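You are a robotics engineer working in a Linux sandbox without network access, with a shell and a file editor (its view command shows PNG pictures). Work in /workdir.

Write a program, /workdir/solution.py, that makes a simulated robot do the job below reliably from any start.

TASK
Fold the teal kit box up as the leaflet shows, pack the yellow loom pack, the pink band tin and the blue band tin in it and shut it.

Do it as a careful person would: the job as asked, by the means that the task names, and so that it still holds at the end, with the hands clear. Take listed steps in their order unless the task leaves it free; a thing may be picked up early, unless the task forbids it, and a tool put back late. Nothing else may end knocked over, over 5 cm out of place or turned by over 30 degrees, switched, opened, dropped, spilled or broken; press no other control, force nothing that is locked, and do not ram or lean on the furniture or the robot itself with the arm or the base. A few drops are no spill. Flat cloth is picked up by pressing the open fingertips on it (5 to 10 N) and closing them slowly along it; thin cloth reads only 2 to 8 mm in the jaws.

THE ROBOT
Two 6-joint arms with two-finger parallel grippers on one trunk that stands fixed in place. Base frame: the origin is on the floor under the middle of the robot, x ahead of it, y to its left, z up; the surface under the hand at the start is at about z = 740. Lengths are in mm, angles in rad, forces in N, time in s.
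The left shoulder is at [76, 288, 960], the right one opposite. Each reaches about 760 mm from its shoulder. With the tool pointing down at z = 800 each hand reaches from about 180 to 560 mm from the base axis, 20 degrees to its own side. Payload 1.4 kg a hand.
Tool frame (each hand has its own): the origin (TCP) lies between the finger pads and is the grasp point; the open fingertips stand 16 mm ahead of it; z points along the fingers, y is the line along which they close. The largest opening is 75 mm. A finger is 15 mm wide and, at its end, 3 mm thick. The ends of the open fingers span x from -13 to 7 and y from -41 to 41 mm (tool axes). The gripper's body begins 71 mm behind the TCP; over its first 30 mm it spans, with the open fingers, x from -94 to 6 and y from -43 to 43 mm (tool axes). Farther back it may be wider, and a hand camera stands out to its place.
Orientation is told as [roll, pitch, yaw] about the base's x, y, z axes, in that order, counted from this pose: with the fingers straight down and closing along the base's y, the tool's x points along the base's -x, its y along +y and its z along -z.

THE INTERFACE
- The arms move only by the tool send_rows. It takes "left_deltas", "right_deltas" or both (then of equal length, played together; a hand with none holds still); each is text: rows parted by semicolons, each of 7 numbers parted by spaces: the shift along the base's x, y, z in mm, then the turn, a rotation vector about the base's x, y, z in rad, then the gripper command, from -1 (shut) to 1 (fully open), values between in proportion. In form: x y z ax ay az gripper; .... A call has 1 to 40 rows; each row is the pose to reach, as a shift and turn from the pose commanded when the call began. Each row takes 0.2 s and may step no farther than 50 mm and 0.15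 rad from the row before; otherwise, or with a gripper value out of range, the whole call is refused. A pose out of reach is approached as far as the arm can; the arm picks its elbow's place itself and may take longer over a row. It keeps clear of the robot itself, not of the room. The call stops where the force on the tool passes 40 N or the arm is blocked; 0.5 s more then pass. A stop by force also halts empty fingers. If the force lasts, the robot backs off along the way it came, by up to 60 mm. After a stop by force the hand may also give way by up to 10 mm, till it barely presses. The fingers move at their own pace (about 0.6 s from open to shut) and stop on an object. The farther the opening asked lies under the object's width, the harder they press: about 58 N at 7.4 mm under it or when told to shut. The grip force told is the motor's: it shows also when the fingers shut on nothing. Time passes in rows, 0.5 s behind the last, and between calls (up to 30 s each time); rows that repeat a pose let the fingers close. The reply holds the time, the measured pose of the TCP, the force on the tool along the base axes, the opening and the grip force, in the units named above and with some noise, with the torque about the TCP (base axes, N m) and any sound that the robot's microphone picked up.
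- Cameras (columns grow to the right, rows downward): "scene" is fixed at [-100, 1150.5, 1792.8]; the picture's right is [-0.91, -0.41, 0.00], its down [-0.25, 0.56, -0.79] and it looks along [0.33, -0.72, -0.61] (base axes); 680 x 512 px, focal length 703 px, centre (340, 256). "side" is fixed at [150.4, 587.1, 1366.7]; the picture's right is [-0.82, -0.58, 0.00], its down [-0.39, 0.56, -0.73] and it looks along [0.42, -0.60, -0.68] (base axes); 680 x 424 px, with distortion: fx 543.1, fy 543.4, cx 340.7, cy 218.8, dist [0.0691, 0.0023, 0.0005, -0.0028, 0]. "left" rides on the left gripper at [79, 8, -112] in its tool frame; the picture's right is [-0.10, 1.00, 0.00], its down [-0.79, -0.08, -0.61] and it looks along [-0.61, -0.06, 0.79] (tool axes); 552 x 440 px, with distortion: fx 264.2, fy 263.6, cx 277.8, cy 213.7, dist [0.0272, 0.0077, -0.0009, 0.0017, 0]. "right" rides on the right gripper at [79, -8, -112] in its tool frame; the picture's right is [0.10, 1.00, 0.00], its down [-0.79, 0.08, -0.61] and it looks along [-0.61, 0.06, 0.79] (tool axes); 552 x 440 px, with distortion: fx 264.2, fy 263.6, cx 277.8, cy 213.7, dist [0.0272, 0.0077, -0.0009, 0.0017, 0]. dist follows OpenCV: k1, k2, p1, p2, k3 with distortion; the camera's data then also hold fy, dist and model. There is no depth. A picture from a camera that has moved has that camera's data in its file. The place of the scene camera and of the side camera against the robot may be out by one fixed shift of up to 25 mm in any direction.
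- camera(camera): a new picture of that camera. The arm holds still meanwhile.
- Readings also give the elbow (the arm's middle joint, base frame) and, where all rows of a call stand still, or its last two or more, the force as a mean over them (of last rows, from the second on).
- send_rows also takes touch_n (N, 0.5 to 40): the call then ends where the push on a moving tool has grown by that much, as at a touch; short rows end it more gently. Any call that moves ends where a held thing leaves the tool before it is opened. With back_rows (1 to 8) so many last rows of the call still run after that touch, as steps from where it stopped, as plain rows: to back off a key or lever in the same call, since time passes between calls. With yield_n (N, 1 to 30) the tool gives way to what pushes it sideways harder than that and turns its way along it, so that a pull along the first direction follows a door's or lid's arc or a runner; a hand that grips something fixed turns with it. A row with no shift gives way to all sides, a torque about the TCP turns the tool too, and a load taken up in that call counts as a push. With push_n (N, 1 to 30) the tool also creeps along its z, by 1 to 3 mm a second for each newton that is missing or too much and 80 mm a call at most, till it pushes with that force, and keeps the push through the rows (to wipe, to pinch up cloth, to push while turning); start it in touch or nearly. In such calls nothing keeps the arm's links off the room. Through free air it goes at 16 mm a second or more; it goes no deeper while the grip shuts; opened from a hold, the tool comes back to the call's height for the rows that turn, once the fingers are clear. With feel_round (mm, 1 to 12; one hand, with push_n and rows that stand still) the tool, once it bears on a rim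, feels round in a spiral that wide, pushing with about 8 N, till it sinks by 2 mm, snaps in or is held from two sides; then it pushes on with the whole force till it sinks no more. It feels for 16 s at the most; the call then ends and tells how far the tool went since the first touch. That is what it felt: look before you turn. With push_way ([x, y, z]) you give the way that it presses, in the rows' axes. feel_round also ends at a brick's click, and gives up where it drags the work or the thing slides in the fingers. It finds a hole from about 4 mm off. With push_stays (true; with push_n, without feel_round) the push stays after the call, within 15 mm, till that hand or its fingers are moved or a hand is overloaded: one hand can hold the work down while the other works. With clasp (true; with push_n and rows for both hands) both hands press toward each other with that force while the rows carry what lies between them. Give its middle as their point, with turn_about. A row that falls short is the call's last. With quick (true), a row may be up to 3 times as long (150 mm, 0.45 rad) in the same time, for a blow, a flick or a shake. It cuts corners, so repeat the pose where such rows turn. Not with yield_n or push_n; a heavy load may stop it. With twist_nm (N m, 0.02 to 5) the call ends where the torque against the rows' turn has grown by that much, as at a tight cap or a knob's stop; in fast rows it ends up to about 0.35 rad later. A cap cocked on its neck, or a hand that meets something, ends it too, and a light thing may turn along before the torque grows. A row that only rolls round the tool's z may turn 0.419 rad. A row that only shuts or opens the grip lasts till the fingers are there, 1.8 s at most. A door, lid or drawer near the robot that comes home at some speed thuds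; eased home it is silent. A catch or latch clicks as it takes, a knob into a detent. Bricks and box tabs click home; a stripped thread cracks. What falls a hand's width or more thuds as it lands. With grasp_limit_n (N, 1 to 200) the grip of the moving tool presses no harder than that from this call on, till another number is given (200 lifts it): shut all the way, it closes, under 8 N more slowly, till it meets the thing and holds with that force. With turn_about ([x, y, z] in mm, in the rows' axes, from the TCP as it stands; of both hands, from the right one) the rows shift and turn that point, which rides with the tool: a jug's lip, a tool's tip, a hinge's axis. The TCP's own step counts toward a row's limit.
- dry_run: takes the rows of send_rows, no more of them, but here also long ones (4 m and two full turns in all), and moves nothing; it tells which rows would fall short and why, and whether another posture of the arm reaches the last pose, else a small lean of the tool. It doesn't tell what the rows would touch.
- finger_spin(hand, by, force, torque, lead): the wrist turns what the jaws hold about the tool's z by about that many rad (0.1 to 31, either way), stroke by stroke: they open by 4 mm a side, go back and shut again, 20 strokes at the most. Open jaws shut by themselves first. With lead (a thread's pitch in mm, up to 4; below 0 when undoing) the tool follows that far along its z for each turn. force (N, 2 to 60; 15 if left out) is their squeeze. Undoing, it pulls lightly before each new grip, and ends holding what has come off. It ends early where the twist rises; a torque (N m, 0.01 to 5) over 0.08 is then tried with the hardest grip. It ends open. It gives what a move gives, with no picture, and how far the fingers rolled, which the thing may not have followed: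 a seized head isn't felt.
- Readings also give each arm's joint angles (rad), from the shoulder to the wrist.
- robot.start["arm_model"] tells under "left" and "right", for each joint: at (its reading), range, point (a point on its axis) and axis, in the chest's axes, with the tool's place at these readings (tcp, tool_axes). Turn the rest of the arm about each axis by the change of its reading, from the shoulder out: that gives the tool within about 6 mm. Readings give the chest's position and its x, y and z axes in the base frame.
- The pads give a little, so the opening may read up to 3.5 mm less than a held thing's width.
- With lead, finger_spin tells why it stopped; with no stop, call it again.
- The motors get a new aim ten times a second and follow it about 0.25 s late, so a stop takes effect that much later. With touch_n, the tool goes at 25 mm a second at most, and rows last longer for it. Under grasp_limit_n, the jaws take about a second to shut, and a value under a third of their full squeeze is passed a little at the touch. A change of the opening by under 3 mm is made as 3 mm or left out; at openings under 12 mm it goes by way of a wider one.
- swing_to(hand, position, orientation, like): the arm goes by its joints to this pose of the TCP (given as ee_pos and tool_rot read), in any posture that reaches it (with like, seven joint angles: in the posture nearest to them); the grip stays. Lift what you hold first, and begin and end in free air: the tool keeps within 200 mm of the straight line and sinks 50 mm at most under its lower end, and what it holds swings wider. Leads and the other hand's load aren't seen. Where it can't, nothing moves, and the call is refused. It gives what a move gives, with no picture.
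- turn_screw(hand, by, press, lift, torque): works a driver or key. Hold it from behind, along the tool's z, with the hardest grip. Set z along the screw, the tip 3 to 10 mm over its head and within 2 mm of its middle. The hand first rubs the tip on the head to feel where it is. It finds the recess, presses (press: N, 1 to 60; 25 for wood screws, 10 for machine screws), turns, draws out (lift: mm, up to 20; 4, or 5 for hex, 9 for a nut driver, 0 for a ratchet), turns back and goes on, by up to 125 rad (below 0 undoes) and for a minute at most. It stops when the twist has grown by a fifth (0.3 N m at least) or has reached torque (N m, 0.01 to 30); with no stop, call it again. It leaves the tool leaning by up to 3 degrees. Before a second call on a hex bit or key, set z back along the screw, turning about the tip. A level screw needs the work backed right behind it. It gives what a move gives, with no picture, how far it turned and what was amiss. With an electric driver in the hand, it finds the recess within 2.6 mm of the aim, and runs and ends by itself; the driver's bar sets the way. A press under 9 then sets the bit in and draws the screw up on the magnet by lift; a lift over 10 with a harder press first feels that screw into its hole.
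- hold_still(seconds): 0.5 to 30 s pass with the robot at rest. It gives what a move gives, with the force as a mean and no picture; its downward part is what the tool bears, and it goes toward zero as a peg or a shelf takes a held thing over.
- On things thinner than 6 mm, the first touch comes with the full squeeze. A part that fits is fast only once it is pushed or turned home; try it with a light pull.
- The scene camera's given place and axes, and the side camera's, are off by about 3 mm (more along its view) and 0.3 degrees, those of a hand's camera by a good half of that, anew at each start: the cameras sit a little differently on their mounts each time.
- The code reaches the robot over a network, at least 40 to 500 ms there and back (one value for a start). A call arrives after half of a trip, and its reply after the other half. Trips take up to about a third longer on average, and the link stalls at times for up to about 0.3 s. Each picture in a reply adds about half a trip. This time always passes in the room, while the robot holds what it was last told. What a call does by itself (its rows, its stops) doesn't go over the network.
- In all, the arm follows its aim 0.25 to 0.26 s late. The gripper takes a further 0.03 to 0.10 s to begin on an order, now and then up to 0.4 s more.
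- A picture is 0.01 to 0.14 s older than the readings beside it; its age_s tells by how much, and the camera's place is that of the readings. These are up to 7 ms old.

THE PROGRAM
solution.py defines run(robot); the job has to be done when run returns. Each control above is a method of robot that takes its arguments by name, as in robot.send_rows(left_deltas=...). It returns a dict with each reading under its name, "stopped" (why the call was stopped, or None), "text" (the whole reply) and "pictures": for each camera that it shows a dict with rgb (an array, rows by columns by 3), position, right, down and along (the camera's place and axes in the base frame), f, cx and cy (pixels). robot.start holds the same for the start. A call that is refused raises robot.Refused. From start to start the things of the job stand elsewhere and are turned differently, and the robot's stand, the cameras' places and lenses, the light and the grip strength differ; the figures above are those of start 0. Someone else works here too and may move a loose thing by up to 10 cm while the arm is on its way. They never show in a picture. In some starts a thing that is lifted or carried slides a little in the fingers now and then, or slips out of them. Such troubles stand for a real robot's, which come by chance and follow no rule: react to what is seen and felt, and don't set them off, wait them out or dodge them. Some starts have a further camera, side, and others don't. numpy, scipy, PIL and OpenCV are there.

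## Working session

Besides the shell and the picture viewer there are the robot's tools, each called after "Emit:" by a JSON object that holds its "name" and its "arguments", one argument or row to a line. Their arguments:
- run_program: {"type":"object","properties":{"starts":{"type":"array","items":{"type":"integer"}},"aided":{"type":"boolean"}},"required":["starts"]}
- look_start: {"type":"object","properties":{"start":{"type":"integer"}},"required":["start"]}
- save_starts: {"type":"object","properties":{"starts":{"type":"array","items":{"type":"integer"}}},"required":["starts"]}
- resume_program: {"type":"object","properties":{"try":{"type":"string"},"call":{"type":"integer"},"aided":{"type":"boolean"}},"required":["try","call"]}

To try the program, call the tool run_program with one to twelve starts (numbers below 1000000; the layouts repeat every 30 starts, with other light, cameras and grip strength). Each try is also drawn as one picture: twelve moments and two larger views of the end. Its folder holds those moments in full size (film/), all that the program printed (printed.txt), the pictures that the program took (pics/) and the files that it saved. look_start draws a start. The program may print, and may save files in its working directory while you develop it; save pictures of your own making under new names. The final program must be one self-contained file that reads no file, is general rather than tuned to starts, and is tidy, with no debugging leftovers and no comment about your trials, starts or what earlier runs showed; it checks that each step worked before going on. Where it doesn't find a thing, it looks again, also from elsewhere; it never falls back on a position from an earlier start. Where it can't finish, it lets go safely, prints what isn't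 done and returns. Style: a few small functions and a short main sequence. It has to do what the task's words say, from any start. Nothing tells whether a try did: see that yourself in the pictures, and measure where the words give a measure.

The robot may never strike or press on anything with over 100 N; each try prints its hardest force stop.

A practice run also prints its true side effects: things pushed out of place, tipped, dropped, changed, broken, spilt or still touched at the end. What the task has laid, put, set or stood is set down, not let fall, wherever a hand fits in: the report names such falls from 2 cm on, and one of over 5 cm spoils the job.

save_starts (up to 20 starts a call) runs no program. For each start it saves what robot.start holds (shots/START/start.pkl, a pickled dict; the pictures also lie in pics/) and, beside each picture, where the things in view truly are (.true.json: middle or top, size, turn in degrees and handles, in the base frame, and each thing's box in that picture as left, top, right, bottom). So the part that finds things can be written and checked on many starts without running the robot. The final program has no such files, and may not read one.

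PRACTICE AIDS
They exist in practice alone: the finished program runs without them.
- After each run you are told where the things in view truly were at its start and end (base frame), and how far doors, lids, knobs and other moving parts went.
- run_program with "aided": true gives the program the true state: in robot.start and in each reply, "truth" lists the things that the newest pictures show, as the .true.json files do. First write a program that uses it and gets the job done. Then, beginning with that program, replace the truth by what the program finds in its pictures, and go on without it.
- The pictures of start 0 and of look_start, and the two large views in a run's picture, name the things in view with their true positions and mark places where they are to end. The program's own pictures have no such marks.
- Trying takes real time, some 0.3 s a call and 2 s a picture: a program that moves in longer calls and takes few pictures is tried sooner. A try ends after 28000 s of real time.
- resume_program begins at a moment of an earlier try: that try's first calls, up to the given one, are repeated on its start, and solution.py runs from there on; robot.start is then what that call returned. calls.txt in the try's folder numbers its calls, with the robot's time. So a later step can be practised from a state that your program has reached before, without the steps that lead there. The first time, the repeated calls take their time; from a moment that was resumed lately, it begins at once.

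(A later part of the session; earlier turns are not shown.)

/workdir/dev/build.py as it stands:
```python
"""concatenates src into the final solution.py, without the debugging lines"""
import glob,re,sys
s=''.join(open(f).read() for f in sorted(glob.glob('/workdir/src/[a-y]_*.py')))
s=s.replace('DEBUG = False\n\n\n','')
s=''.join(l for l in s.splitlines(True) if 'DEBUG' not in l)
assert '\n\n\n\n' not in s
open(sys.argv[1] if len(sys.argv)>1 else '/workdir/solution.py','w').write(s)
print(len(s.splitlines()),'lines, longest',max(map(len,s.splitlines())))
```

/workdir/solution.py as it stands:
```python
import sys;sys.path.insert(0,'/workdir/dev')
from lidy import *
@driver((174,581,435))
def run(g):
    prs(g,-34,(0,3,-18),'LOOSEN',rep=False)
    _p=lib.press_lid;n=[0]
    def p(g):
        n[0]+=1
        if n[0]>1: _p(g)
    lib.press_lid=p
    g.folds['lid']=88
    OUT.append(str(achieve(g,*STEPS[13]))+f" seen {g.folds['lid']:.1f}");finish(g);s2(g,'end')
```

Emit:
{"name": "resume_program", "arguments": {
  "try": "174_start435",
  "call": 581,
  "aided": true
}}

```text
start 435: the program ran to its end; ended at 971 s after 76 calls; force stops 0; side effects: none; picture: runs/180_start435/film.png
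truly, at the start (base frame, mm): teal kit box middle [307.0, 38.0, 741.0], turned -106.0 degrees; yellow loom pack middle [382.0, -238.0, 758.0], turned -12.0 degrees; teal kit box inside top [311.0, 37.0, 742.0], turned -106.0 degrees; pink band tin middle [352.0, -385.0, 757.0], turned -12.0 degrees; blue band tin middle [367.0, -311.0, 757.0], turned -12.0 degrees; teal kit box front wall middle [234.0, 59.0, 741.0], turned to 0.0 degrees (shut 90.0, open 0.0); teal kit box right outer wall middle [277.0, -68.0, 741.0], turned to -0.0 degrees (shut 90.0, open 0.0); teal kit box right front ear middle [207.0, -43.0, 741.0], turned to -0.0 degrees (shut 90.0, open 0.0); teal kit box right wall top middle [269.0, -95.0, 741.0], turned to -0.0 degrees (shut 90.0, open 0.0); teal kit box back wall middle [380.0, 18.0, 741.0], turned to -0.0 degrees (shut 90.0, open 0.0); teal kit box right back ear middle [350.0, -83.0, 741.0], turned to 0.0 degrees (shut 90.0, open 0.0); teal kit box right inner wall middle [262.0, -120.0, 741.0], turned to -0.0 degrees (shut 90.0, open 0.0); teal kit box left outer wall middle [337.0, 145.0, 741.0], turned to -0.0 degrees (shut 90.0, open 0.0); teal kit box left front ear middle [264.0, 160.0, 741.0], turned to -0.0 degrees (shut 90.0, open 0.0); teal kit box left back ear middle [407.0, 120.0, 741.0], turned to 0.0 degrees (shut 90.0, open 0.0); teal kit box left wall top middle [344.0, 172.0, 741.0], turned to -0.0 degrees (shut 90.0, open 0.0)
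truly, at the end (base frame, mm): teal kit box middle [391.0, 61.0, 741.0], turned -93.0 degrees; pink band tin middle [390.0, 107.0, 751.0], turned 137.0 degrees; party goods board middle [367.0, -311.0, 744.0], turned -12.0 degrees; teal kit box right wall top middle [387.0, -22.0, 791.0], turned to 93.6 degrees (shut 90.0, open 0.0); teal kit box left wall top middle [396.0, 145.0, 791.0], turned to 94.7 degrees (shut 90.0, open 0.0); teal kit box left front ear middle [366.0, 147.0, 765.0], turned to 89.4 degrees (shut 90.0, open 0.0); teal kit box right outer wall middle [387.0, -24.0, 766.0], turned to 89.5 degrees (shut 90.0, open 0.0); teal kit box right inner wall middle [387.0, -19.0, 766.0], turned to 85.6 degrees (shut 90.0, open 0.0); teal kit box right lid wing middle [386.0, -15.0, 771.0], turned to 92.9 degrees (shut 90.0, open 0.0); teal kit box left outer wall middle [396.0, 147.0, 766.0], turned to 89.5 degrees (shut 90.0, open 0.0); teal kit box left lid wing middle [394.0, 138.0, 771.0], turned to 92.9 degrees (shut 90.0, open 0.0); teal kit box left inner wall middle [395.0, 142.0, 766.0], turned to 84.5 degrees (shut 90.0, open 0.0); teal kit box lid middle [391.0, 61.0, 789.0], turned to 91.0 degrees (shut 90.0, open 0.0); teal kit box front wall middle [340.0, 64.0, 766.0], turned to 89.1 degrees (shut 90.0, open 0.0); teal kit box tuck flap middle [342.0, 64.0, 765.0], turned to 88.5 degrees (shut 90.0, open 0.0); teal kit box back wall middle [441.0, 59.0, 766.0], turned to 91.4 degrees (shut 90.0, open 0.0)
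truly, parts that move: teal kit box front wall turns from 90 (shut) to 0 (open) degrees: 0 at the start, 0 to 89.4 on the way, 89.1 at the end; teal kit box right outer wall turns from 90 (shut) to 0 (open) degrees: -0 at the start, -0 to 89.5 on the way, 89.5 at the end; teal kit box right front ear turns from 90 (shut) to 0 (open) degrees: -0 at the start, -0 to 89.4 on the way, 89.4 at the end; teal kit box right wall top turns from 90 (shut) to 0 (open) degrees: -0 at the start, -0 to 93.6 on the way, 93.6 at the end; teal kit box back wall turns from 90 (shut) to 0 (open) degrees: -0 at the start, -0 to 91.6 on the way, 91.4 at the end; teal kit box right back ear turns from 90 (shut) to 0 (open) degrees: 0 at the start, 0 to 0 on the way, 0 at the end; teal kit box right inner wall turns from 90 (shut) to 0 (open) degrees: -0 at the start, -0 to 85.6 on the way, 85.6 at the end; teal kit box left outer wall turns from 90 (shut) to 0 (open) degrees: -0 at the start, -0 to 89.5 on the way, 89.5 at the end
  up l=80.1 tf=97.6 fw=89.4 bw=90.9 llw=92.9 rlw=92.9 tip [ 17.2 -42.  122.7] F [0.1 0.1 0.2] box [0. 0.]
True seen 88.2
end l=91.0 tf=88.5 fw=89.1 bw=91.4 llw=92.9 rlw=92.9 tip [264.7 -67.7 169.8] F [ 0.  -0.1  0.3] box [-0.9  3.8]
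Trying to shut the lid: the fold stands at 81 degrees
at close:112 check:10
```

```bash
cd /workdir; python3 dev/build.py; cp solution.py bak/solution_181.py; cp -r src bak/src_181; diff bak/solution_174.py solution.py
```

```text
1518 lines, longest 130
565a566,570
> # Where a hand stands to look at the box. From beside it, a lid that is ajar shows against the table.
> ABOVE = (75, -40, 165, 25, 12, 20), (130, -20, 175, 45, 20, 20)
> BESIDE = (140, -25, 125, 80, 45, 10), (110, -10, 110, 90, 45, 0)
> 
> 
591c596,597
<             folds[name] = max(range(-50, 140, 3), key=lambda angle: cover(view, box, {**folds, name: angle}))
---
>             folds[name] = max(range(-50, 92 if name == "lid" else 140, 3),
>                               key=lambda angle: cover(view, box, {**folds, name: angle}))
599c605
< def look(rig, side, *loose):
---
> def look(rig, side, *loose, places=ABOVE):
601c607
<     for place, reach in (((75, -40, 165, 25, 12, 20), 110), ((130, -20, 175, 45, 20, 20), 170)):
---
>     for place, reach in zip(places, (110, 170)):
1186,1194c1192,1199
<     """Presses the lid home: on the front wall's rim, which is pushed against the tuck flap, and behind that."""
<     for y, push in ((-45, (0, 3, -18)), (-36, (0, 0, -10))):
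<         home = on_card(shift(12, y, 50.75) @ hand(0, 0, 0, 0, 10, 15), 20)
<         rig.move(RIGHT, (shift(z=60) @ home, 20, FREE), shift(z=36) @ home, step=30, wait=0)
<         rig.move(RIGHT, (shift(z=22) @ home, None, (0, 0, -1.5)), home, (home, None, push), step=6, wait=2)
<         if rig.tip(RIGHT)[2, 3] - home[2, 3] > 7:
<             raise Trouble("the lid does not go down")
<         rig.folds.update(lid=88, tuck=102)
<         lift_off(rig, RIGHT)
---
>     """Presses the lid home and draws it forward, which wedges its tuck flap against the front wall."""
>     home = on_card(shift(12, -22, 50.75) @ hand(0, 0, 0, 0, 10, 15), 20)
>     rig.move(RIGHT, (shift(z=60) @ home, 20, FREE), shift(z=36) @ home, step=30, wait=0)
>     rig.move(RIGHT, (shift(z=22) @ home, None, (0, 0, -1.5)), home, (home, None, (0, -4, -15)), step=6, wait=2)
>     if rig.tip(RIGHT)[2, 3] - home[2, 3] > 7:
>         raise Trouble("the lid does not go down")
>     rig.folds.update(lid=88, tuck=102)
>     lift_off(rig, RIGHT)
1355c1360
< def check(rig, side, fold, least, most=180, also=()):
---
> def check(rig, side, fold, least, most=180, also=(), places=ABOVE):
1358c1363
<     look(rig, side, fold, *also)
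---
>     look(rig, side, fold, *also, places=places)
1462c1467
<     check(rig, RIGHT, "lid", 72)
---
>     check(rig, RIGHT, "lid", 84.5, places=BESIDE)
```

Emit:
{"name": "run_program", "arguments": {
  "starts": [444,445,446,447,448,449,450,451,452,453,454,455]
}}

```text
start 444: the program ran to its end; ended at 844 s after 606 calls; force stops 0; side effects: none; picture: runs/181_start444/film.png
truly, at the start (base frame, mm): teal kit box middle [396.0, 155.0, 741.0], turned -73.0 degrees; yellow loom pack middle [390.0, -260.0, 758.0], turned -168.0 degrees; teal kit box inside top [400.0, 157.0, 742.0], turned -73.0 degrees; pink band tin middle [358.0, -114.0, 757.0], turned -168.0 degrees; blue band tin middle [374.0, -187.0, 757.0], turned -168.0 degrees; party goods board middle [374.0, -187.0, 744.0], turned -168.0 degrees; teal kit box front wall middle [323.0, 134.0, 741.0], turned to 0.0 degrees (shut 90.0, open 0.0); teal kit box left front ear middle [294.0, 235.0, 741.0], turned to -0.0 degrees (shut 90.0, open 0.0); teal kit box left outer wall middle [364.0, 262.0, 741.0], turned to -0.0 degrees (shut 90.0, open 0.0); teal kit box left wall top middle [356.0, 288.0, 741.0], turned to -0.0 degrees (shut 90.0, open 0.0); teal kit box back wall middle [469.0, 177.0, 741.0], turned to -0.0 degrees (shut 90.0, open 0.0); teal kit box left back ear middle [437.0, 278.0, 741.0], turned to 0.0 degrees (shut 90.0, open 0.0); teal kit box right front ear middle [355.0, 33.0, 741.0], turned to -0.0 degrees (shut 90.0, open 0.0); teal kit box left inner wall middle [348.0, 313.0, 741.0], turned to -0.0 degrees (shut 90.0, open 0.0); teal kit box right outer wall middle [428.0, 49.0, 741.0], turned to -0.0 degrees (shut 90.0, open 0.0); teal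 kit box right wall top middle [436.0, 23.0, 741.0], turned to -0.0 degrees (shut 90.0, open 0.0)
truly, at the end (base frame, mm): teal kit box middle [397.0, 65.0, 741.0], turned -91.0 degrees; yellow loom pack middle [396.0, 62.0, 752.0], turned -180.0 degrees; teal kit box inside top [401.0, 65.0, 742.0], turned -91.0 degrees; pink band tin middle [391.0, 114.0, 751.0], turned -62.0 degrees; blue band tin middle [393.0, 19.0, 751.0], turned -47.0 degrees; party goods board middle [374.0, -187.0, 744.0], turned -168.0 degrees; teal kit box right wall top middle [396.0, -19.0, 791.0], turned to 89.9 degrees (shut 90.0, open 0.0); teal kit box left wall top middle [398.0, 149.0, 791.0], turned to 95.2 degrees (shut 90.0, open 0.0); teal kit box right front ear middle [367.0, -18.0, 765.0], turned to 89.4 degrees (shut 90.0, open 0.0); teal kit box left front ear middle [368.0, 149.0, 765.0], turned to 89.4 degrees (shut 90.0, open 0.0); teal kit box right outer wall middle [396.0, -21.0, 766.0], turned to 89.5 degrees (shut 90.0, open 0.0); teal kit box right inner wall middle [396.0, -16.0, 767.0], turned to 89.2 degrees (shut 90.0, open 0.0); teal kit box right lid wing middle [395.0, -11.0, 771.0], turned to 93.0 degrees (shut 90.0, open 0.0); teal kit box left outer wall middle [398.0, 151.0, 766.0], turned to 89.5 degrees (shut 90.0, open 0.0); teal kit box left inner wall middle [398.0, 146.0, 766.0], turned to 83.9 degrees (shut 90.0, open 0.0); teal kit box left lid wing middle [397.0, 141.0, 771.0], turned to 93.9 degrees (shut 90.0, open 0.0)
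truly, parts that move: teal kit box front wall turns from 90 (shut) to 0 (open) degrees: 0 at the start, 0 to 91.7 on the way, 89.1 at the end; teal kit box left front ear turns from 90 (shut) to 0 (open) degrees: -0 at the start, -0.1 to 172 on the way, 89.4 at the end; teal kit box left outer wall turns from 90 (shut) to 0 (open) degrees: -0 at the start, -0 to 90.5 on the way, 89.5 at the end; teal kit box left wall top turns from 90 (shut) to 0 (open) degrees: -0 at the start, -0 to 100.5 on the way, 95.2 at the end; teal kit box back wall turns from 90 (shut) to 0 (open) degrees: -0 at the start, -0 to 159.3 on the way, 91.4 at the end; teal kit box left back ear turns from 90 (shut) to 0 (open) degrees: 0 at the start, -49.1 to 162.8 on the way, 89.5 at the end; teal kit box right front ear turns from 90 (shut) to 0 (open) degrees: -0 at the start, -0 to 172 on the way, 89.4 at the end; teal kit box left inner wall turns from 90 (shut) to 0 (open) degrees: -0 at the start, -0 to 99 on the way, 83.9 at the end

start 445: the program ran to its end; ended at 800 s after 603 calls; force stops 0; side effects: none; picture: runs/181_start445/film.png
truly, at the start (base frame, mm): teal kit box middle [395.0, 170.0, 741.0], turned -123.0 degrees; yellow loom pack middle [384.0, -311.0, 758.0], turned 134.0 degrees; teal kit box inside top [399.0, 168.0, 742.0], turned -123.0 degrees; pink band tin middle [492.0, -206.0, 757.0], turned 134.0 degrees; blue band tin middle [438.0, -258.0, 757.0], turned 134.0 degrees; teal kit box right front ear middle [276.0, 123.0, 741.0], turned to -0.0 degrees (shut 90.0, open 0.0); teal kit box right outer wall middle [335.0, 77.0, 741.0], turned to -0.0 degrees (shut 90.0, open 0.0); teal kit box right wall top middle [320.0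, 55.0, 741.0], turned to -0.0 degrees (shut 90.0, open 0.0); teal kit box right inner wall middle [305.0, 32.0, 741.0], turned to -0.0 degrees (shut 90.0, open 0.0); teal kit box front wall middle [332.0, 212.0, 741.0], turned to 0.0 degrees (shut 90.0, open 0.0); teal kit box right back ear middle [400.0, 42.0, 741.0], turned to 0.0 degrees (shut 90.0, open 0.0); party goods board middle [438.0, -258.0, 744.0], turned 134.0 degrees; teal kit box back wall middle [459.0, 129.0, 741.0], turned to -0.0 degrees (shut 90.0, open 0.0); teal kit box right lid wing middle [471.0, 7.0, 741.0], turned to 0.0 degrees (shut 90.0, open 0.0); teal kit box left front ear middle [391.0, 299.0, 741.0], turned to -0.0 degrees (shut 90.0, open 0.0); teal kit box left outer wall middle [456.0, 263.0, 741.0], turned to -0.0 degrees (shut 90.0, open 0.0)
truly, at the end (base frame, mm): teal kit box middle [394.0, 56.0, 741.0], turned -92.0 degrees; yellow loom pack middle [391.0, 56.0, 752.0], turned 180.0 degrees; teal kit box inside top [398.0, 55.0, 742.0], turned -92.0 degrees; pink band tin middle [390.0, 103.0, 751.0], turned -105.0 degrees; blue band tin middle [392.0, 10.0, 751.0], turned -102.0 degrees; party goods board middle [438.0, -258.0, 744.0], turned 134.0 degrees; teal kit box left wall top middle [397.0, 139.0, 791.0], turned to 92.1 degrees (shut 90.0, open 0.0); teal kit box right wall top middle [391.0, -28.0, 791.0], turned to 91.7 degrees (shut 90.0, open 0.0); teal kit box left front ear middle [368.0, 140.0, 765.0], turned to 89.4 degrees (shut 90.0, open 0.0); teal kit box right front ear middle [361.0, -27.0, 765.0], turned to 89.4 degrees (shut 90.0, open 0.0); teal kit box left outer wall middle [398.0, 142.0, 766.0], turned to 89.5 degrees (shut 90.0, open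 0.0); teal kit box right outer wall middle [390.0, -30.0, 766.0], turned to 89.5 degrees (shut 90.0, open 0.0); teal kit box left inner wall middle [397.0, 136.0, 767.0], turned to 87.1 degrees (shut 90.0, open 0.0); teal kit box left lid wing middle [396.0, 132.0, 771.0], turned to 93.5 degrees (shut 90.0, open 0.0); teal kit box right inner wall middle [391.0, -25.0, 767.0], turned to 87.4 degrees (shut 90.0, open 0.0); teal kit box right lid wing middle [390.0, -21.0, 771.0], turned to 94.0 degrees (shut 90.0, open 0.0)
truly, parts that move: teal kit box right front ear turns from 90 (shut) to 0 (open) degrees: -0 at the start, -0 to 172 on the way, 89.4 at the end; teal kit box right outer wall turns from 90 (shut) to 0 (open) degrees: -0 at the start, -0 to 90.5 on the way, 89.5 at the end; teal kit box right wall top turns from 90 (shut) to 0 (open) degrees: -0 at the start, -0.4 to 100.6 on the way, 91.7 at the end; teal kit box right inner wall turns from 90 (shut) to 0 (open) degrees: -0 at the start, -0 to 105.6 on the way, 87.4 at the end; teal kit box front wall turns from 90 (shut) to 0 (open) degrees: 0 at the start, 0 to 93.3 on the way, 89 at the end; teal kit box right back ear turns from 90 (shut) to 0 (open) degrees: 0 at the start, -64.3 to 172 on the way, 89.5 at the end; teal kit box back wall turns from 90 (shut) to 0 (open) degrees: -0 at the start, -0 to 163.2 on the way, 91.5 at the end; teal kit box right lid wing turns from 90 (shut) to 0 (open) degrees: 0 at the start, -0.3 to 172 on the way, 94 at the end

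start 446: the program ran to its end; ended at 1002 s after 689 calls; force stops 0; side effects: none; picture: runs/181_start446/film.png
truly, at the start (base frame, mm): teal kit box middle [309.0, 174.0, 741.0], turned -113.0 degrees; yellow loom pack middle [350.0, -91.0, 758.0], turned 12.0 degrees; teal kit box inside top [313.0, 173.0, 742.0], turned -113.0 degrees; pink band tin middle [383.0, -238.0, 757.0], turned 12.0 degrees; blue band tin middle [366.0, -165.0, 757.0], turned 12.0 degrees; party goods board middle [366.0, -165.0, 744.0], turned 12.0 degrees; teal kit box right outer wall middle [265.0, 72.0, 741.0], turned to -0.0 degrees (shut 90.0, open 0.0); teal kit box back wall middle [379.0, 144.0, 741.0], turned to -0.0 degrees (shut 90.0, open 0.0); teal kit box right back ear middle [336.0, 48.0, 741.0], turned to 0.0 degrees (shut 90.0, open 0.0); teal kit box right wall top middle [255.0, 47.0, 741.0], turned to -0.0 degrees (shut 90.0, open 0.0); teal kit box front wall middle [240.0, 204.0, 741.0], turned to 0.0 degrees (shut 90.0, open 0.0); teal kit box right front ear middle [199.0, 107.0, 741.0], turned to -0.0 degrees (shut 90.0, open 0.0); teal kit box right inner wall middle [244.0, 23.0, 741.0], turned to -0.0 degrees (shut 90.0, open 0.0); teal kit box lid middle [448.0, 115.0, 741.0], turned to -0.0 degrees (shut 90.0, open 0.0); teal kit box right lid wing middle [412.0, 26.0, 741.0], turned to 0.0 degrees (shut 90.0, open 0.0); teal kit box left outer wall middle [353.0, 276.0, 741.0], turned to -0.0 degrees (shut 90.0, open 0.0)
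truly, at the end (base frame, mm): teal kit box middle [402.0, 77.0, 741.0], turned -92.0 degrees; yellow loom pack middle [400.0, 76.0, 752.0], turned -1.0 degrees; teal kit box inside top [406.0, 77.0, 742.0], turned -92.0 degrees; pink band tin middle [398.0, 121.0, 751.0], turned 132.0 degrees; blue band tin middle [398.0, 30.0, 751.0], turned 115.0 degrees; party goods board middle [367.0, -165.0, 744.0], turned 12.0 degrees; teal kit box right wall top middle [399.0, -7.0, 791.0], turned to 89.9 degrees (shut 90.0, open 0.0); teal kit box left wall top middle [405.0, 160.0, 791.0], turned to 95.2 degrees (shut 90.0, open 0.0); teal kit box left front ear middle [375.0, 161.0, 765.0], turned to 89.4 degrees (shut 90.0, open 0.0); teal kit box right front ear middle [369.0, -6.0, 765.0], turned to 89.4 degrees (shut 90.0, open 0.0); teal kit box right outer wall middle [399.0, -9.0, 766.0], turned to 89.5 degrees (shut 90.0, open 0.0); teal kit box left outer wall middle [405.0, 163.0, 766.0], turned to 89.5 degrees (shut 90.0, open 0.0); teal kit box right inner wall middle [399.0, -4.0, 767.0], turned to 89.3 degrees (shut 90.0, open 0.0); teal kit box right lid wing middle [398.0, 1.0, 771.0], turned to 94.8 degrees (shut 90.0, open 0.0); teal kit box left inner wall middle [405.0, 157.0, 766.0], turned to 84.0 degrees (shut 90.0, open 0.0); teal kit box left lid wing middle [403.0, 153.0, 771.0], turned to 93.6 degrees (shut 90.0, open 0.0)
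truly, parts that move: teal kit box right outer wall turns from 90 (shut) to 0 (open) degrees: -0 at the start, -0 to 90.6 on the way, 89.5 at the end; teal kit box back wall turns from 90 (shut) to 0 (open) degrees: -0 at the start, -0 to 161.4 on the way, 91.5 at the end; teal kit box right back ear turns from 90 (shut) to 0 (open) degrees: 0 at the start, -57.5 to 172 on the way, 89.5 at the end; teal kit box right wall top turns from 90 (shut) to 0 (open) degrees: -0 at the start, -0.4 to 90.1 on the way, 89.9 at the end; teal kit box front wall turns from 90 (shut) to 0 (open) degrees: 0 at the start, 0 to 90.7 on the way, 89 at the end; teal kit box right front ear turns from 90 (shut) to 0 (open) degrees: -0 at the start, -0 to 172 on the way, 89.4 at the end; teal kit box right inner wall turns from 90 (shut) to 0 (open) degrees: -0 at the start, -0 to 105.5 on the way, 89.3 at the end; teal kit box lid turns from 90 (shut) to 0 (open) degrees: -0 at the start, -82.7 to 91 on the way, 90.9 at the end
Trying to pack the yellow loom pack: a finger came down on the yellow loom pack
Trying to pack the yellow loom pack: a finger came down on the yellow loom pack

start 447: the program ran to its end; ended at 913 s after 676 calls; force stops 1, the hardest at 40 N; side effects: none; picture: runs/181_start447/film.png
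truly, at the start (base frame, mm): teal kit box middle [404.0, 126.0, 741.0], turned -92.0 degrees; yellow loom pack middle [371.0, -232.0, 758.0], turned 163.0 degrees; teal kit box inside top [408.0, 126.0, 742.0], turned -92.0 degrees; pink band tin middle [414.0, -88.0, 759.0], turned 163.0 degrees; blue band tin middle [393.0, -160.0, 759.0], turned 163.0 degrees; party goods board middle [393.0, -160.0, 745.0], turned 163.0 degrees; teal kit box right inner wall middle [397.0, -38.0, 741.0], turned to -0.1 degrees (shut 90.0, open 0.0); teal kit box right wall top middle [398.0, -12.0, 741.0], turned to -0.1 degrees (shut 90.0, open 0.0); teal kit box right front ear middle [325.0, 24.0, 741.0], turned to -0.0 degrees (shut 90.0, open 0.0); teal kit box right outer wall middle [399.0, 16.0, 741.0], turned to 0.0 degrees (shut 90.0, open 0.0); teal kit box front wall middle [328.0, 129.0, 741.0], turned to 0.0 degrees (shut 90.0, open 0.0); teal kit box right back ear middle [474.0, 18.0, 741.0], turned to -0.0 degrees (shut 90.0, open 0.0); teal kit box left front ear middle [334.0, 235.0, 741.0], turned to -0.0 degrees (shut 90.0, open 0.0); teal kit box left outer wall middle [408.0, 237.0, 741.0], turned to -0.0 degrees (shut 90.0, open 0.0); teal kit box right lid wing middle [552.0, 24.0, 741.0], turned to 0.0 degrees (shut 90.0, open 0.0); teal kit box back wall middle [480.0, 123.0, 741.0], turned to -0.0 degrees (shut 90.0, open 0.0)
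truly, at the end (base frame, mm): teal kit box middle [399.0, 76.0, 741.0], turned -91.0 degrees; yellow loom pack middle [396.0, 74.0, 752.0], turned -179.0 degrees; teal kit box inside top [403.0, 76.0, 742.0], turned -91.0 degrees; pink band tin middle [397.0, 122.0, 751.0], turned -92.0 degrees; blue band tin middle [399.0, 28.0, 751.0], turned -93.0 degrees; party goods board middle [396.0, -159.0, 744.0], turned 162.0 degrees; teal kit box right wall top middle [398.0, -8.0, 791.0], turned to 90.5 degrees (shut 90.0, open 0.0); teal kit box left wall top middle [401.0, 159.0, 791.0], turned to 95.2 degrees (shut 90.0, open 0.0); teal kit box right front ear middle [368.0, -7.0, 765.0], turned to 89.4 degrees (shut 90.0, open 0.0); teal kit box left front ear middle [371.0, 160.0, 765.0], turned to 89.4 degrees (shut 90.0, open 0.0); teal kit box right outer wall middle [398.0, -10.0, 766.0], turned to 89.5 degrees (shut 90.0, open 0.0); teal kit box left outer wall middle [401.0, 162.0, 766.0], turned to 89.5 degrees (shut 90.0, open 0.0); teal kit box right inner wall middle [398.0, -5.0, 767.0], turned to 88.6 degrees (shut 90.0, open 0.0); teal kit box right lid wing middle [397.0, -1.0, 771.0], turned to 93.7 degrees (shut 90.0, open 0.0); teal kit box left inner wall middle [401.0, 157.0, 766.0], turned to 83.9 degrees (shut 90.0, open 0.0); teal kit box left lid wing middle [399.0, 152.0, 771.0], turned to 92.9 degrees (shut 90.0, open 0.0)
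truly, parts that move: teal kit box right inner wall turns from 90 (shut) to 0 (open) degrees: -0.1 at the start, -0.1 to 104.8 on the way, 88.6 at the end; teal kit box right wall top turns from 90 (shut) to 0 (open) degrees: -0.1 at the start, -0.3 to 100.2 on the way, 90.5 at the end; teal kit box right front ear turns from 90 (shut) to 0 (open) degrees: -0 at the start, -0 to 172 on the way, 89.4 at the end; teal kit box right outer wall turns from 90 (shut) to 0 (open) degrees: 0 at the start, 0 to 90.5 on the way, 89.5 at the end; teal kit box front wall turns from 90 (shut) to 0 (open) degrees: 0 at the start, 0 to 94 on the way, 89 at the end; teal kit box right back ear turns from 90 (shut) to 0 (open) degrees: -0 at the start, -56.6 to 172 on the way, 89.5 at the end; teal kit box left front ear turns from 90 (shut) to 0 (open) degrees: -0 at the start, -0 to 172 on the way, 89.4 at the end; teal kit box left outer wall turns from 90 (shut) to 0 (open) degrees: -0 at the start, -0.1 to 90.5 on the way, 89.5 at the end
Trying to fold and lock the right side: stopped in row 4 (right hand): the force on the tool passed its limit at 40 N (the readings are from after the stop); the commanded pose is now the measured one

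start 448: the program ran to its end; ended at 755 s after 599 calls; force stops 0; side effects: none; picture: runs/181_start448/film.png
truly, at the start (base frame, mm): teal kit box middle [345.0, 31.0, 741.0], turned -56.0 degrees; yellow loom pack middle [364.0, -278.0, 758.0], turned 105.0 degrees; teal kit box inside top [349.0, 34.0, 742.0], turned -56.0 degrees; pink band tin middle [509.0, -238.0, 757.0], turned 105.0 degrees; blue band tin middle [436.0, -258.0, 757.0], turned 105.0 degrees; teal kit box front wall middle [282.0, -11.0, 741.0], turned to 0.0 degrees (shut 90.0, open 0.0); teal kit box left front ear middle [225.0, 77.0, 741.0], turned to -0.0 degrees (shut 90.0, open 0.0); teal kit box left outer wall middle [283.0, 123.0, 741.0], turned to -0.0 degrees (shut 90.0, open 0.0); teal kit box left wall top middle [268.0, 146.0, 741.0], turned to -0.0 degrees (shut 90.0, open 0.0); teal kit box left inner wall middle [253.0, 168.0, 741.0], turned to -0.0 degrees (shut 90.0, open 0.0); teal kit box back wall middle [408.0, 74.0, 741.0], turned to -0.0 degrees (shut 90.0, open 0.0); teal kit box left back ear middle [348.0, 160.0, 741.0], turned to 0.0 degrees (shut 90.0, open 0.0); teal kit box right front ear middle [342.0, -98.0, 741.0], turned to -0.0 degrees (shut 90.0, open 0.0); teal kit box right outer wall middle [407.0, -61.0, 741.0], turned to -0.0 degrees (shut 90.0, open 0.0); teal kit box right wall top middle [422.0, -84.0, 741.0], turned to -0.0 degrees (shut 90.0, open 0.0); party goods board middle [436.0, -258.0, 744.0], turned 105.0 degrees
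truly, at the end (base frame, mm): teal kit box middle [382.0, 58.0, 741.0], turned -93.0 degrees; yellow loom pack middle [377.0, 56.0, 752.0], turned 177.0 degrees; teal kit box inside top [386.0, 58.0, 742.0], turned -93.0 degrees; pink band tin middle [379.0, 102.0, 751.0], turned -136.0 degrees; blue band tin middle [378.0, 13.0, 751.0], turned -139.0 degrees; party goods board middle [436.0, -258.0, 744.0], turned 105.0 degrees; teal kit box right wall top middle [377.0, -25.0, 791.0], turned to 94.1 degrees (shut 90.0, open 0.0); teal kit box left wall top middle [387.0, 142.0, 791.0], turned to 95.2 degrees (shut 90.0, open 0.0); teal kit box left front ear middle [358.0, 144.0, 765.0], turned to 89.4 degrees (shut 90.0, open 0.0); teal kit box right front ear middle [348.0, -23.0, 765.0], turned to 89.4 degrees (shut 90.0, open 0.0); teal kit box right outer wall middle [377.0, -28.0, 766.0], turned to 89.5 degrees (shut 90.0, open 0.0); teal kit box left outer wall middle [387.0, 144.0, 766.0], turned to 89.5 degrees (shut 90.0, open 0.0); teal kit box right inner wall middle [377.0, -22.0, 766.0], turned to 85.0 degrees (shut 90.0, open 0.0); teal kit box left lid wing middle [385.0, 135.0, 771.0], turned to 92.6 degrees (shut 90.0, open 0.0); teal kit box right lid wing middle [376.0, -18.0, 771.0], turned to 93.2 degrees (shut 90.0, open 0.0); teal kit box left inner wall middle [387.0, 139.0, 766.0], turned to 84.0 degrees (shut 90.0, open 0.0)
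truly, parts that move: teal kit box front wall turns from 90 (shut) to 0 (open) degrees: 0 at the start, 0 to 93.5 on the way, 89 at the end; teal kit box left front ear turns from 90 (shut) to 0 (open) degrees: -0 at the start, -0 to 172 on the way, 89.4 at the end; teal kit box left outer wall turns from 90 (shut) to 0 (open) degrees: -0 at the start, -0.1 to 90.5 on the way, 89.5 at the end; teal kit box left wall top turns from 90 (shut) to 0 (open) degrees: -0 at the start, -0.2 to 100.4 on the way, 95.2 at the end; teal kit box left inner wall turns from 90 (shut) to 0 (open) degrees: -0 at the start, -0 to 103 on the way, 84 at the end; teal kit box back wall turns from 90 (shut) to 0 (open) degrees: -0 at the start, -0 to 155.5 on the way, 91.4 at the end; teal kit box left back ear turns from 90 (shut) to 0 (open) degrees: 0 at the start, -34.6 to 166.4 on the way, 89.5 at the end; teal kit box right front ear turns from 90 (shut) to 0 (open) degrees: -0 at the start, -0 to 172 on the way, 89.4 at the end

start 449: the program ran to its end; ended at 1100 s after 686 calls; force stops 0; side effects: none; picture: runs/181_start449/film.png
truly, at the start (base frame, mm): teal kit box middle [345.0, 20.0, 741.0], turned -99.0 degrees; yellow loom pack middle [407.0, -291.0, 758.0], turned -46.0 degrees; teal kit box inside top [349.0, 19.0, 742.0], turned -99.0 degrees; pink band tin middle [300.0, -395.0, 757.0], turned -46.0 degrees; blue band tin middle [354.0, -343.0, 757.0], turned -46.0 degrees; teal kit box front wall middle [270.0, 32.0, 741.0], turned to 0.0 degrees (shut 90.0, open 0.0); teal kit box right front ear middle [255.0, -72.0, 741.0], turned to -0.0 degrees (shut 90.0, open 0.0); teal kit box right outer wall middle [327.0, -90.0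, 741.0], turned to -0.0 degrees (shut 90.0, open 0.0); teal kit box left front ear middle [288.0, 136.0, 741.0], turned to -0.0 degrees (shut 90.0, open 0.0); teal kit box right wall top middle [323.0, -116.0, 741.0], turned to -0.0 degrees (shut 90.0, open 0.0); teal kit box back wall middle [420.0, 8.0, 741.0], turned to -0.0 degrees (shut 90.0, open 0.0); teal kit box left outer wall middle [362.0, 130.0, 741.0], turned to -0.0 degrees (shut 90.0, open 0.0); teal kit box right inner wall middle [319.0, -143.0, 741.0], turned to -0.0 degrees (shut 90.0, open 0.0); teal kit box right back ear middle [402.0, -96.0, 741.0], turned to 0.0 degrees (shut 90.0, open 0.0); teal kit box left wall top middle [366.0, 157.0, 741.0], turned to -0.0 degrees (shut 90.0, open 0.0); party goods board middle [354.0, -343.0, 744.0], turned -46.0 degrees
truly, at the end (base frame, mm): teal kit box middle [400.0, 64.0, 741.0], turned -91.0 degrees; yellow loom pack middle [395.0, 62.0, 752.0], turned 0.0 degrees; teal kit box inside top [404.0, 64.0, 742.0], turned -91.0 degrees; pink band tin middle [398.0, 109.0, 751.0], turned 119.0 degrees; blue band tin middle [400.0, 17.0, 751.0], turned 104.0 degrees; party goods board middle [354.0, -343.0, 744.0], turned -46.0 degrees; teal kit box right wall top middle [399.0, -20.0, 791.0], turned to 92.3 degrees (shut 90.0, open 0.0); teal kit box left wall top middle [402.0, 148.0, 791.0], turned to 95.1 degrees (shut 90.0, open 0.0); teal kit box right front ear middle [370.0, -19.0, 765.0], turned to 89.4 degrees (shut 90.0, open 0.0); teal kit box left front ear middle [372.0, 148.0, 765.0], turned to 89.4 degrees (shut 90.0, open 0.0); teal kit box right outer wall middle [399.0, -22.0, 766.0], turned to 89.5 degrees (shut 90.0, open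 0.0); teal kit box right inner wall middle [399.0, -17.0, 767.0], turned to 86.8 degrees (shut 90.0, open 0.0); teal kit box right lid wing middle [398.0, -11.0, 771.0], turned to 95.6 degrees (shut 90.0, open 0.0); teal kit box left outer wall middle [402.0, 150.0, 766.0], turned to 89.5 degrees (shut 90.0, open 0.0); teal kit box left inner wall middle [402.0, 145.0, 766.0], turned to 84.1 degrees (shut 90.0, open 0.0); teal kit box left lid wing middle [400.0, 140.0, 771.0], turned to 95.5 degrees (shut 90.0, open 0.0)
truly, parts that move: teal kit box front wall turns from 90 (shut) to 0 (open) degrees: 0 at the start, 0 to 90.2 on the way, 89.1 at the end; teal kit box right front ear turns from 90 (shut) to 0 (open) degrees: -0 at the start, -0 to 172 on the way, 89.4 at the end; teal kit box right outer wall turns from 90 (shut) to 0 (open) degrees: -0 at the start, -0 to 90.5 on the way, 89.5 at the end; teal kit box left front ear turns from 90 (shut) to 0 (open) degrees: -0 at the start, -0 to 172 on the way, 89.4 at the end; teal kit box right wall top turns from 90 (shut) to 0 (open) degrees: -0 at the start, -0.4 to 102.2 on the way, 92.3 at the end; teal kit box back wall turns from 90 (shut) to 0 (open) degrees: -0 at the start, -0 to 155.8 on the way, 91.4 at the end; teal kit box left outer wall turns from 90 (shut) to 0 (open) degrees: -0 at the start, -0.1 to 90.5 on the way, 89.5 at the end; teal kit box right inner wall turns from 90 (shut) to 0 (open) degrees: -0 at the start, -0 to 103.4 on the way, 86.8 at the end
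Trying to bend the front wall: stopped in row 11 (left hand): the held thing left the tool; the commanded pose is now the measured one

start 450: the program ran to its end; ended at 841 s after 631 calls; force stops 0; side effects: none; picture: runs/181_start450/film.png
truly, at the start (base frame, mm): teal kit box middle [397.0, 58.0, 741.0], turned -69.0 degrees; yellow loom pack middle [430.0, -267.0, 759.0], turned -157.0 degrees; teal kit box inside top [401.0, 59.0, 742.0], turned -69.0 degrees; pink band tin middle [371.0, -130.0, 759.0], turned -157.0 degrees; blue band tin middle [401.0, -199.0, 759.0], turned -157.0 degrees; teal kit box front wall middle [326.0, 31.0, 741.0], turned to 0.0 degrees (shut 90.0, open 0.0); party goods board middle [401.0, -198.0, 745.0], turned -157.0 degrees; teal kit box left front ear middle [290.0, 129.0, 741.0], turned to 0.0 degrees (shut 90.0, open 0.0); teal kit box left outer wall middle [357.0, 161.0, 741.0], turned to -0.0 degrees (shut 90.0, open 0.0); teal kit box right front ear middle [365.0, -67.0, 741.0], turned to -0.1 degrees (shut 90.0, open 0.0); teal kit box left wall top middle [347.0, 187.0, 741.0], turned to 0.0 degrees (shut 90.0, open 0.0); teal kit box left inner wall middle [338.0, 212.0, 741.0], turned to 0.0 degrees (shut 90.0, open 0.0); teal kit box right outer wall middle [437.0, -46.0, 741.0], turned to -0.1 degrees (shut 90.0, open 0.0); teal kit box right inner wall middle [456.0, -96.0, 741.0], turned to -0.0 degrees (shut 90.0, open 0.0); teal kit box back wall middle [468.0, 85.0, 741.0], turned to -0.1 degrees (shut 90.0, open 0.0); teal kit box left back ear middle [429.0, 183.0, 741.0], turned to 0.0 degrees (shut 90.0, open 0.0)
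truly, at the end (base frame, mm): teal kit box middle [390.0, 65.0, 741.0], turned -92.0 degrees; yellow loom pack middle [392.0, 71.0, 752.0], turned -180.0 degrees; teal kit box inside top [394.0, 65.0, 742.0], turned -92.0 degrees; pink band tin middle [391.0, 121.0, 751.0], turned -52.0 degrees; blue band tin middle [389.0, 30.0, 751.0], turned -47.0 degrees; party goods board middle [400.0, -198.0, 744.0], turned -156.0 degrees; teal kit box right wall top middle [386.0, -19.0, 791.0], turned to 91.9 degrees (shut 90.0, open 0.0); teal kit box left wall top middle [393.0, 149.0, 791.0], turned to 92.7 degrees (shut 90.0, open 0.0); teal kit box right front ear middle [357.0, -17.0, 765.0], turned to 89.4 degrees (shut 90.0, open 0.0); teal kit box left front ear middle [364.0, 150.0, 765.0], turned to 89.4 degrees (shut 90.0, open 0.0); teal kit box right outer wall middle [386.0, -21.0, 766.0], turned to 89.5 degrees (shut 90.0, open 0.0); teal kit box right inner wall middle [387.0, -16.0, 767.0], turned to 87.2 degrees (shut 90.0, open 0.0); teal kit box right lid wing middle [386.0, -11.0, 771.0], turned to 93.9 degrees (shut 90.0, open 0.0); teal kit box left outer wall middle [393.0, 151.0, 766.0], turned to 89.5 degrees (shut 90.0, open 0.0); teal kit box left lid wing middle [392.0, 143.0, 771.0], turned to 88.8 degrees (shut 90.0, open 0.0); teal kit box left inner wall middle [393.0, 146.0, 766.0], turned to 86.4 degrees (shut 90.0, open 0.0)
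truly, parts that move: teal kit box front wall turns from 90 (shut) to 0 (open) degrees: 0 at the start, -0.1 to 90.5 on the way, 89 at the end; teal kit box left front ear turns from 90 (shut) to 0 (open) degrees: 0 at the start, 0 to 172 on the way, 89.4 at the end; teal kit box left outer wall turns from 90 (shut) to 0 (open) degrees: -0 at the start, -0.1 to 90.5 on the way, 89.5 at the end; teal kit box right front ear turns from 90 (shut) to 0 (open) degrees: -0.1 at the start, -0.1 to 172 on the way, 89.4 at the end; teal kit box left wall top turns from 90 (shut) to 0 (open) degrees: 0 at the start, -0.3 to 100.5 on the way, 92.7 at the end; teal kit box left inner wall turns from 90 (shut) to 0 (open) degrees: 0 at the start, 0 to 107.5 on the way, 86.4 at the end; teal kit box right outer wall turns from 90 (shut) to 0 (open) degrees: -0.1 at the start, -0.1 to 90.5 on the way, 89.5 at the end; teal kit box right inner wall turns from 90 (shut) to 0 (open) degrees: -0 at the start, -0 to 105.9 on the way, 87.2 at the end

start 451: the program ran to its end; ended at 868 s after 599 calls; force stops 0; side effects: none; picture: runs/181_start451/film.png
truly, at the start (base frame, mm): teal kit box middle [444.0, 160.0, 741.0], turned -109.0 degrees; yellow loom pack middle [568.0, -208.0, 758.0], turned -97.0 degrees; teal kit box inside top [448.0, 158.0, 742.0], turned -109.0 degrees; pink band tin middle [419.0, -190.0, 757.0], turned -97.0 degrees; blue band tin middle [494.0, -199.0, 757.0], turned -97.0 degrees; teal kit box right front ear middle [340.0, 83.0, 741.0], turned to -0.0 degrees (shut 90.0, open 0.0); teal kit box front wall middle [372.0, 184.0, 741.0], turned to 0.0 degrees (shut 90.0, open 0.0); teal kit box right outer wall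 middle [409.0, 54.0, 741.0], turned to -0.0 degrees (shut 90.0, open 0.0); teal kit box right wall top middle [400.0, 29.0, 741.0], turned to -0.0 degrees (shut 90.0, open 0.0); teal kit box right inner wall middle [392.0, 3.0, 741.0], turned to -0.0 degrees (shut 90.0, open 0.0); teal kit box left front ear middle [407.0, 283.0, 741.0], turned to -0.0 degrees (shut 90.0, open 0.0); party goods board middle [494.0, -199.0, 744.0], turned -97.0 degrees; teal kit box right back ear middle [481.0, 36.0, 741.0], turned to 0.0 degrees (shut 90.0, open 0.0); teal kit box back wall middle [516.0, 135.0, 741.0], turned to -0.0 degrees (shut 90.0, open 0.0); teal kit box left outer wall middle [479.0, 265.0, 741.0], turned to -0.0 degrees (shut 90.0, open 0.0); teal kit box left wall top middle [488.0, 291.0, 741.0], turned to -0.0 degrees (shut 90.0, open 0.0)
truly, at the end (base frame, mm): teal kit box middle [397.0, 63.0, 741.0], turned -91.0 degrees; yellow loom pack middle [394.0, 59.0, 752.0], turned 179.0 degrees; teal kit box inside top [401.0, 63.0, 742.0], turned -91.0 degrees; pink band tin middle [396.0, 105.0, 751.0], turned 25.0 degrees; blue band tin middle [397.0, 13.0, 751.0], turned 23.0 degrees; teal kit box right wall top middle [395.0, -21.0, 791.0], turned to 90.8 degrees (shut 90.0, open 0.0); teal kit box left wall top middle [399.0, 147.0, 791.0], turned to 94.9 degrees (shut 90.0, open 0.0); teal kit box right front ear middle [365.0, -20.0, 765.0], turned to 89.4 degrees (shut 90.0, open 0.0); teal kit box left front ear middle [369.0, 147.0, 765.0], turned to 89.4 degrees (shut 90.0, open 0.0); teal kit box right outer wall middle [395.0, -23.0, 766.0], turned to 89.5 degrees (shut 90.0, open 0.0); teal kit box right inner wall middle [395.0, -18.0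, 767.0], turned to 88.3 degrees (shut 90.0, open 0.0); teal kit box right lid wing middle [394.0, -14.0, 771.0], turned to 92.1 degrees (shut 90.0, open 0.0); teal kit box left outer wall middle [399.0, 149.0, 766.0], turned to 89.5 degrees (shut 90.0, open 0.0); party goods board middle [494.0, -199.0, 744.0], turned -97.0 degrees; teal kit box left inner wall middle [399.0, 144.0, 766.0], turned to 84.3 degrees (shut 90.0, open 0.0); teal kit box left lid wing middle [397.0, 139.0, 771.0], turned to 93.8 degrees (shut 90.0, open 0.0)
truly, parts that move: teal kit box right front ear turns from 90 (shut) to 0 (open) degrees: -0 at the start, -0 to 172 on the way, 89.4 at the end; teal kit box front wall turns from 90 (shut) to 0 (open) degrees: 0 at the start, 0 to 93.3 on the way, 89 at the end; teal kit box right outer wall turns from 90 (shut) to 0 (open) degrees: -0 at the start, -0 to 90.5 on the way, 89.5 at the end; teal kit box right wall top turns from 90 (shut) to 0 (open) degrees: -0 at the start, -0.4 to 100.4 on the way, 90.8 at the end; teal kit box right inner wall turns from 90 (shut) to 0 (open) degrees: -0 at the start, -0 to 102.6 on the way, 88.3 at the end; teal kit box left front ear turns from 90 (shut) to 0 (open) degrees: -0 at the start, -0 to 172 on the way, 89.4 at the end; teal kit box right back ear turns from 90 (shut) to 0 (open) degrees: 0 at the start, -46.2 to 172 on the way, 89.5 at the end; teal kit box back wall turns from 90 (shut) to 0 (open) degrees: -0 at the start, -0 to 158.4 on the way, 91.5 at the end

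start 452: the program ran to its end; ended at 875 s after 595 calls; force stops 0; side effects: none; picture: runs/181_start452/film.png
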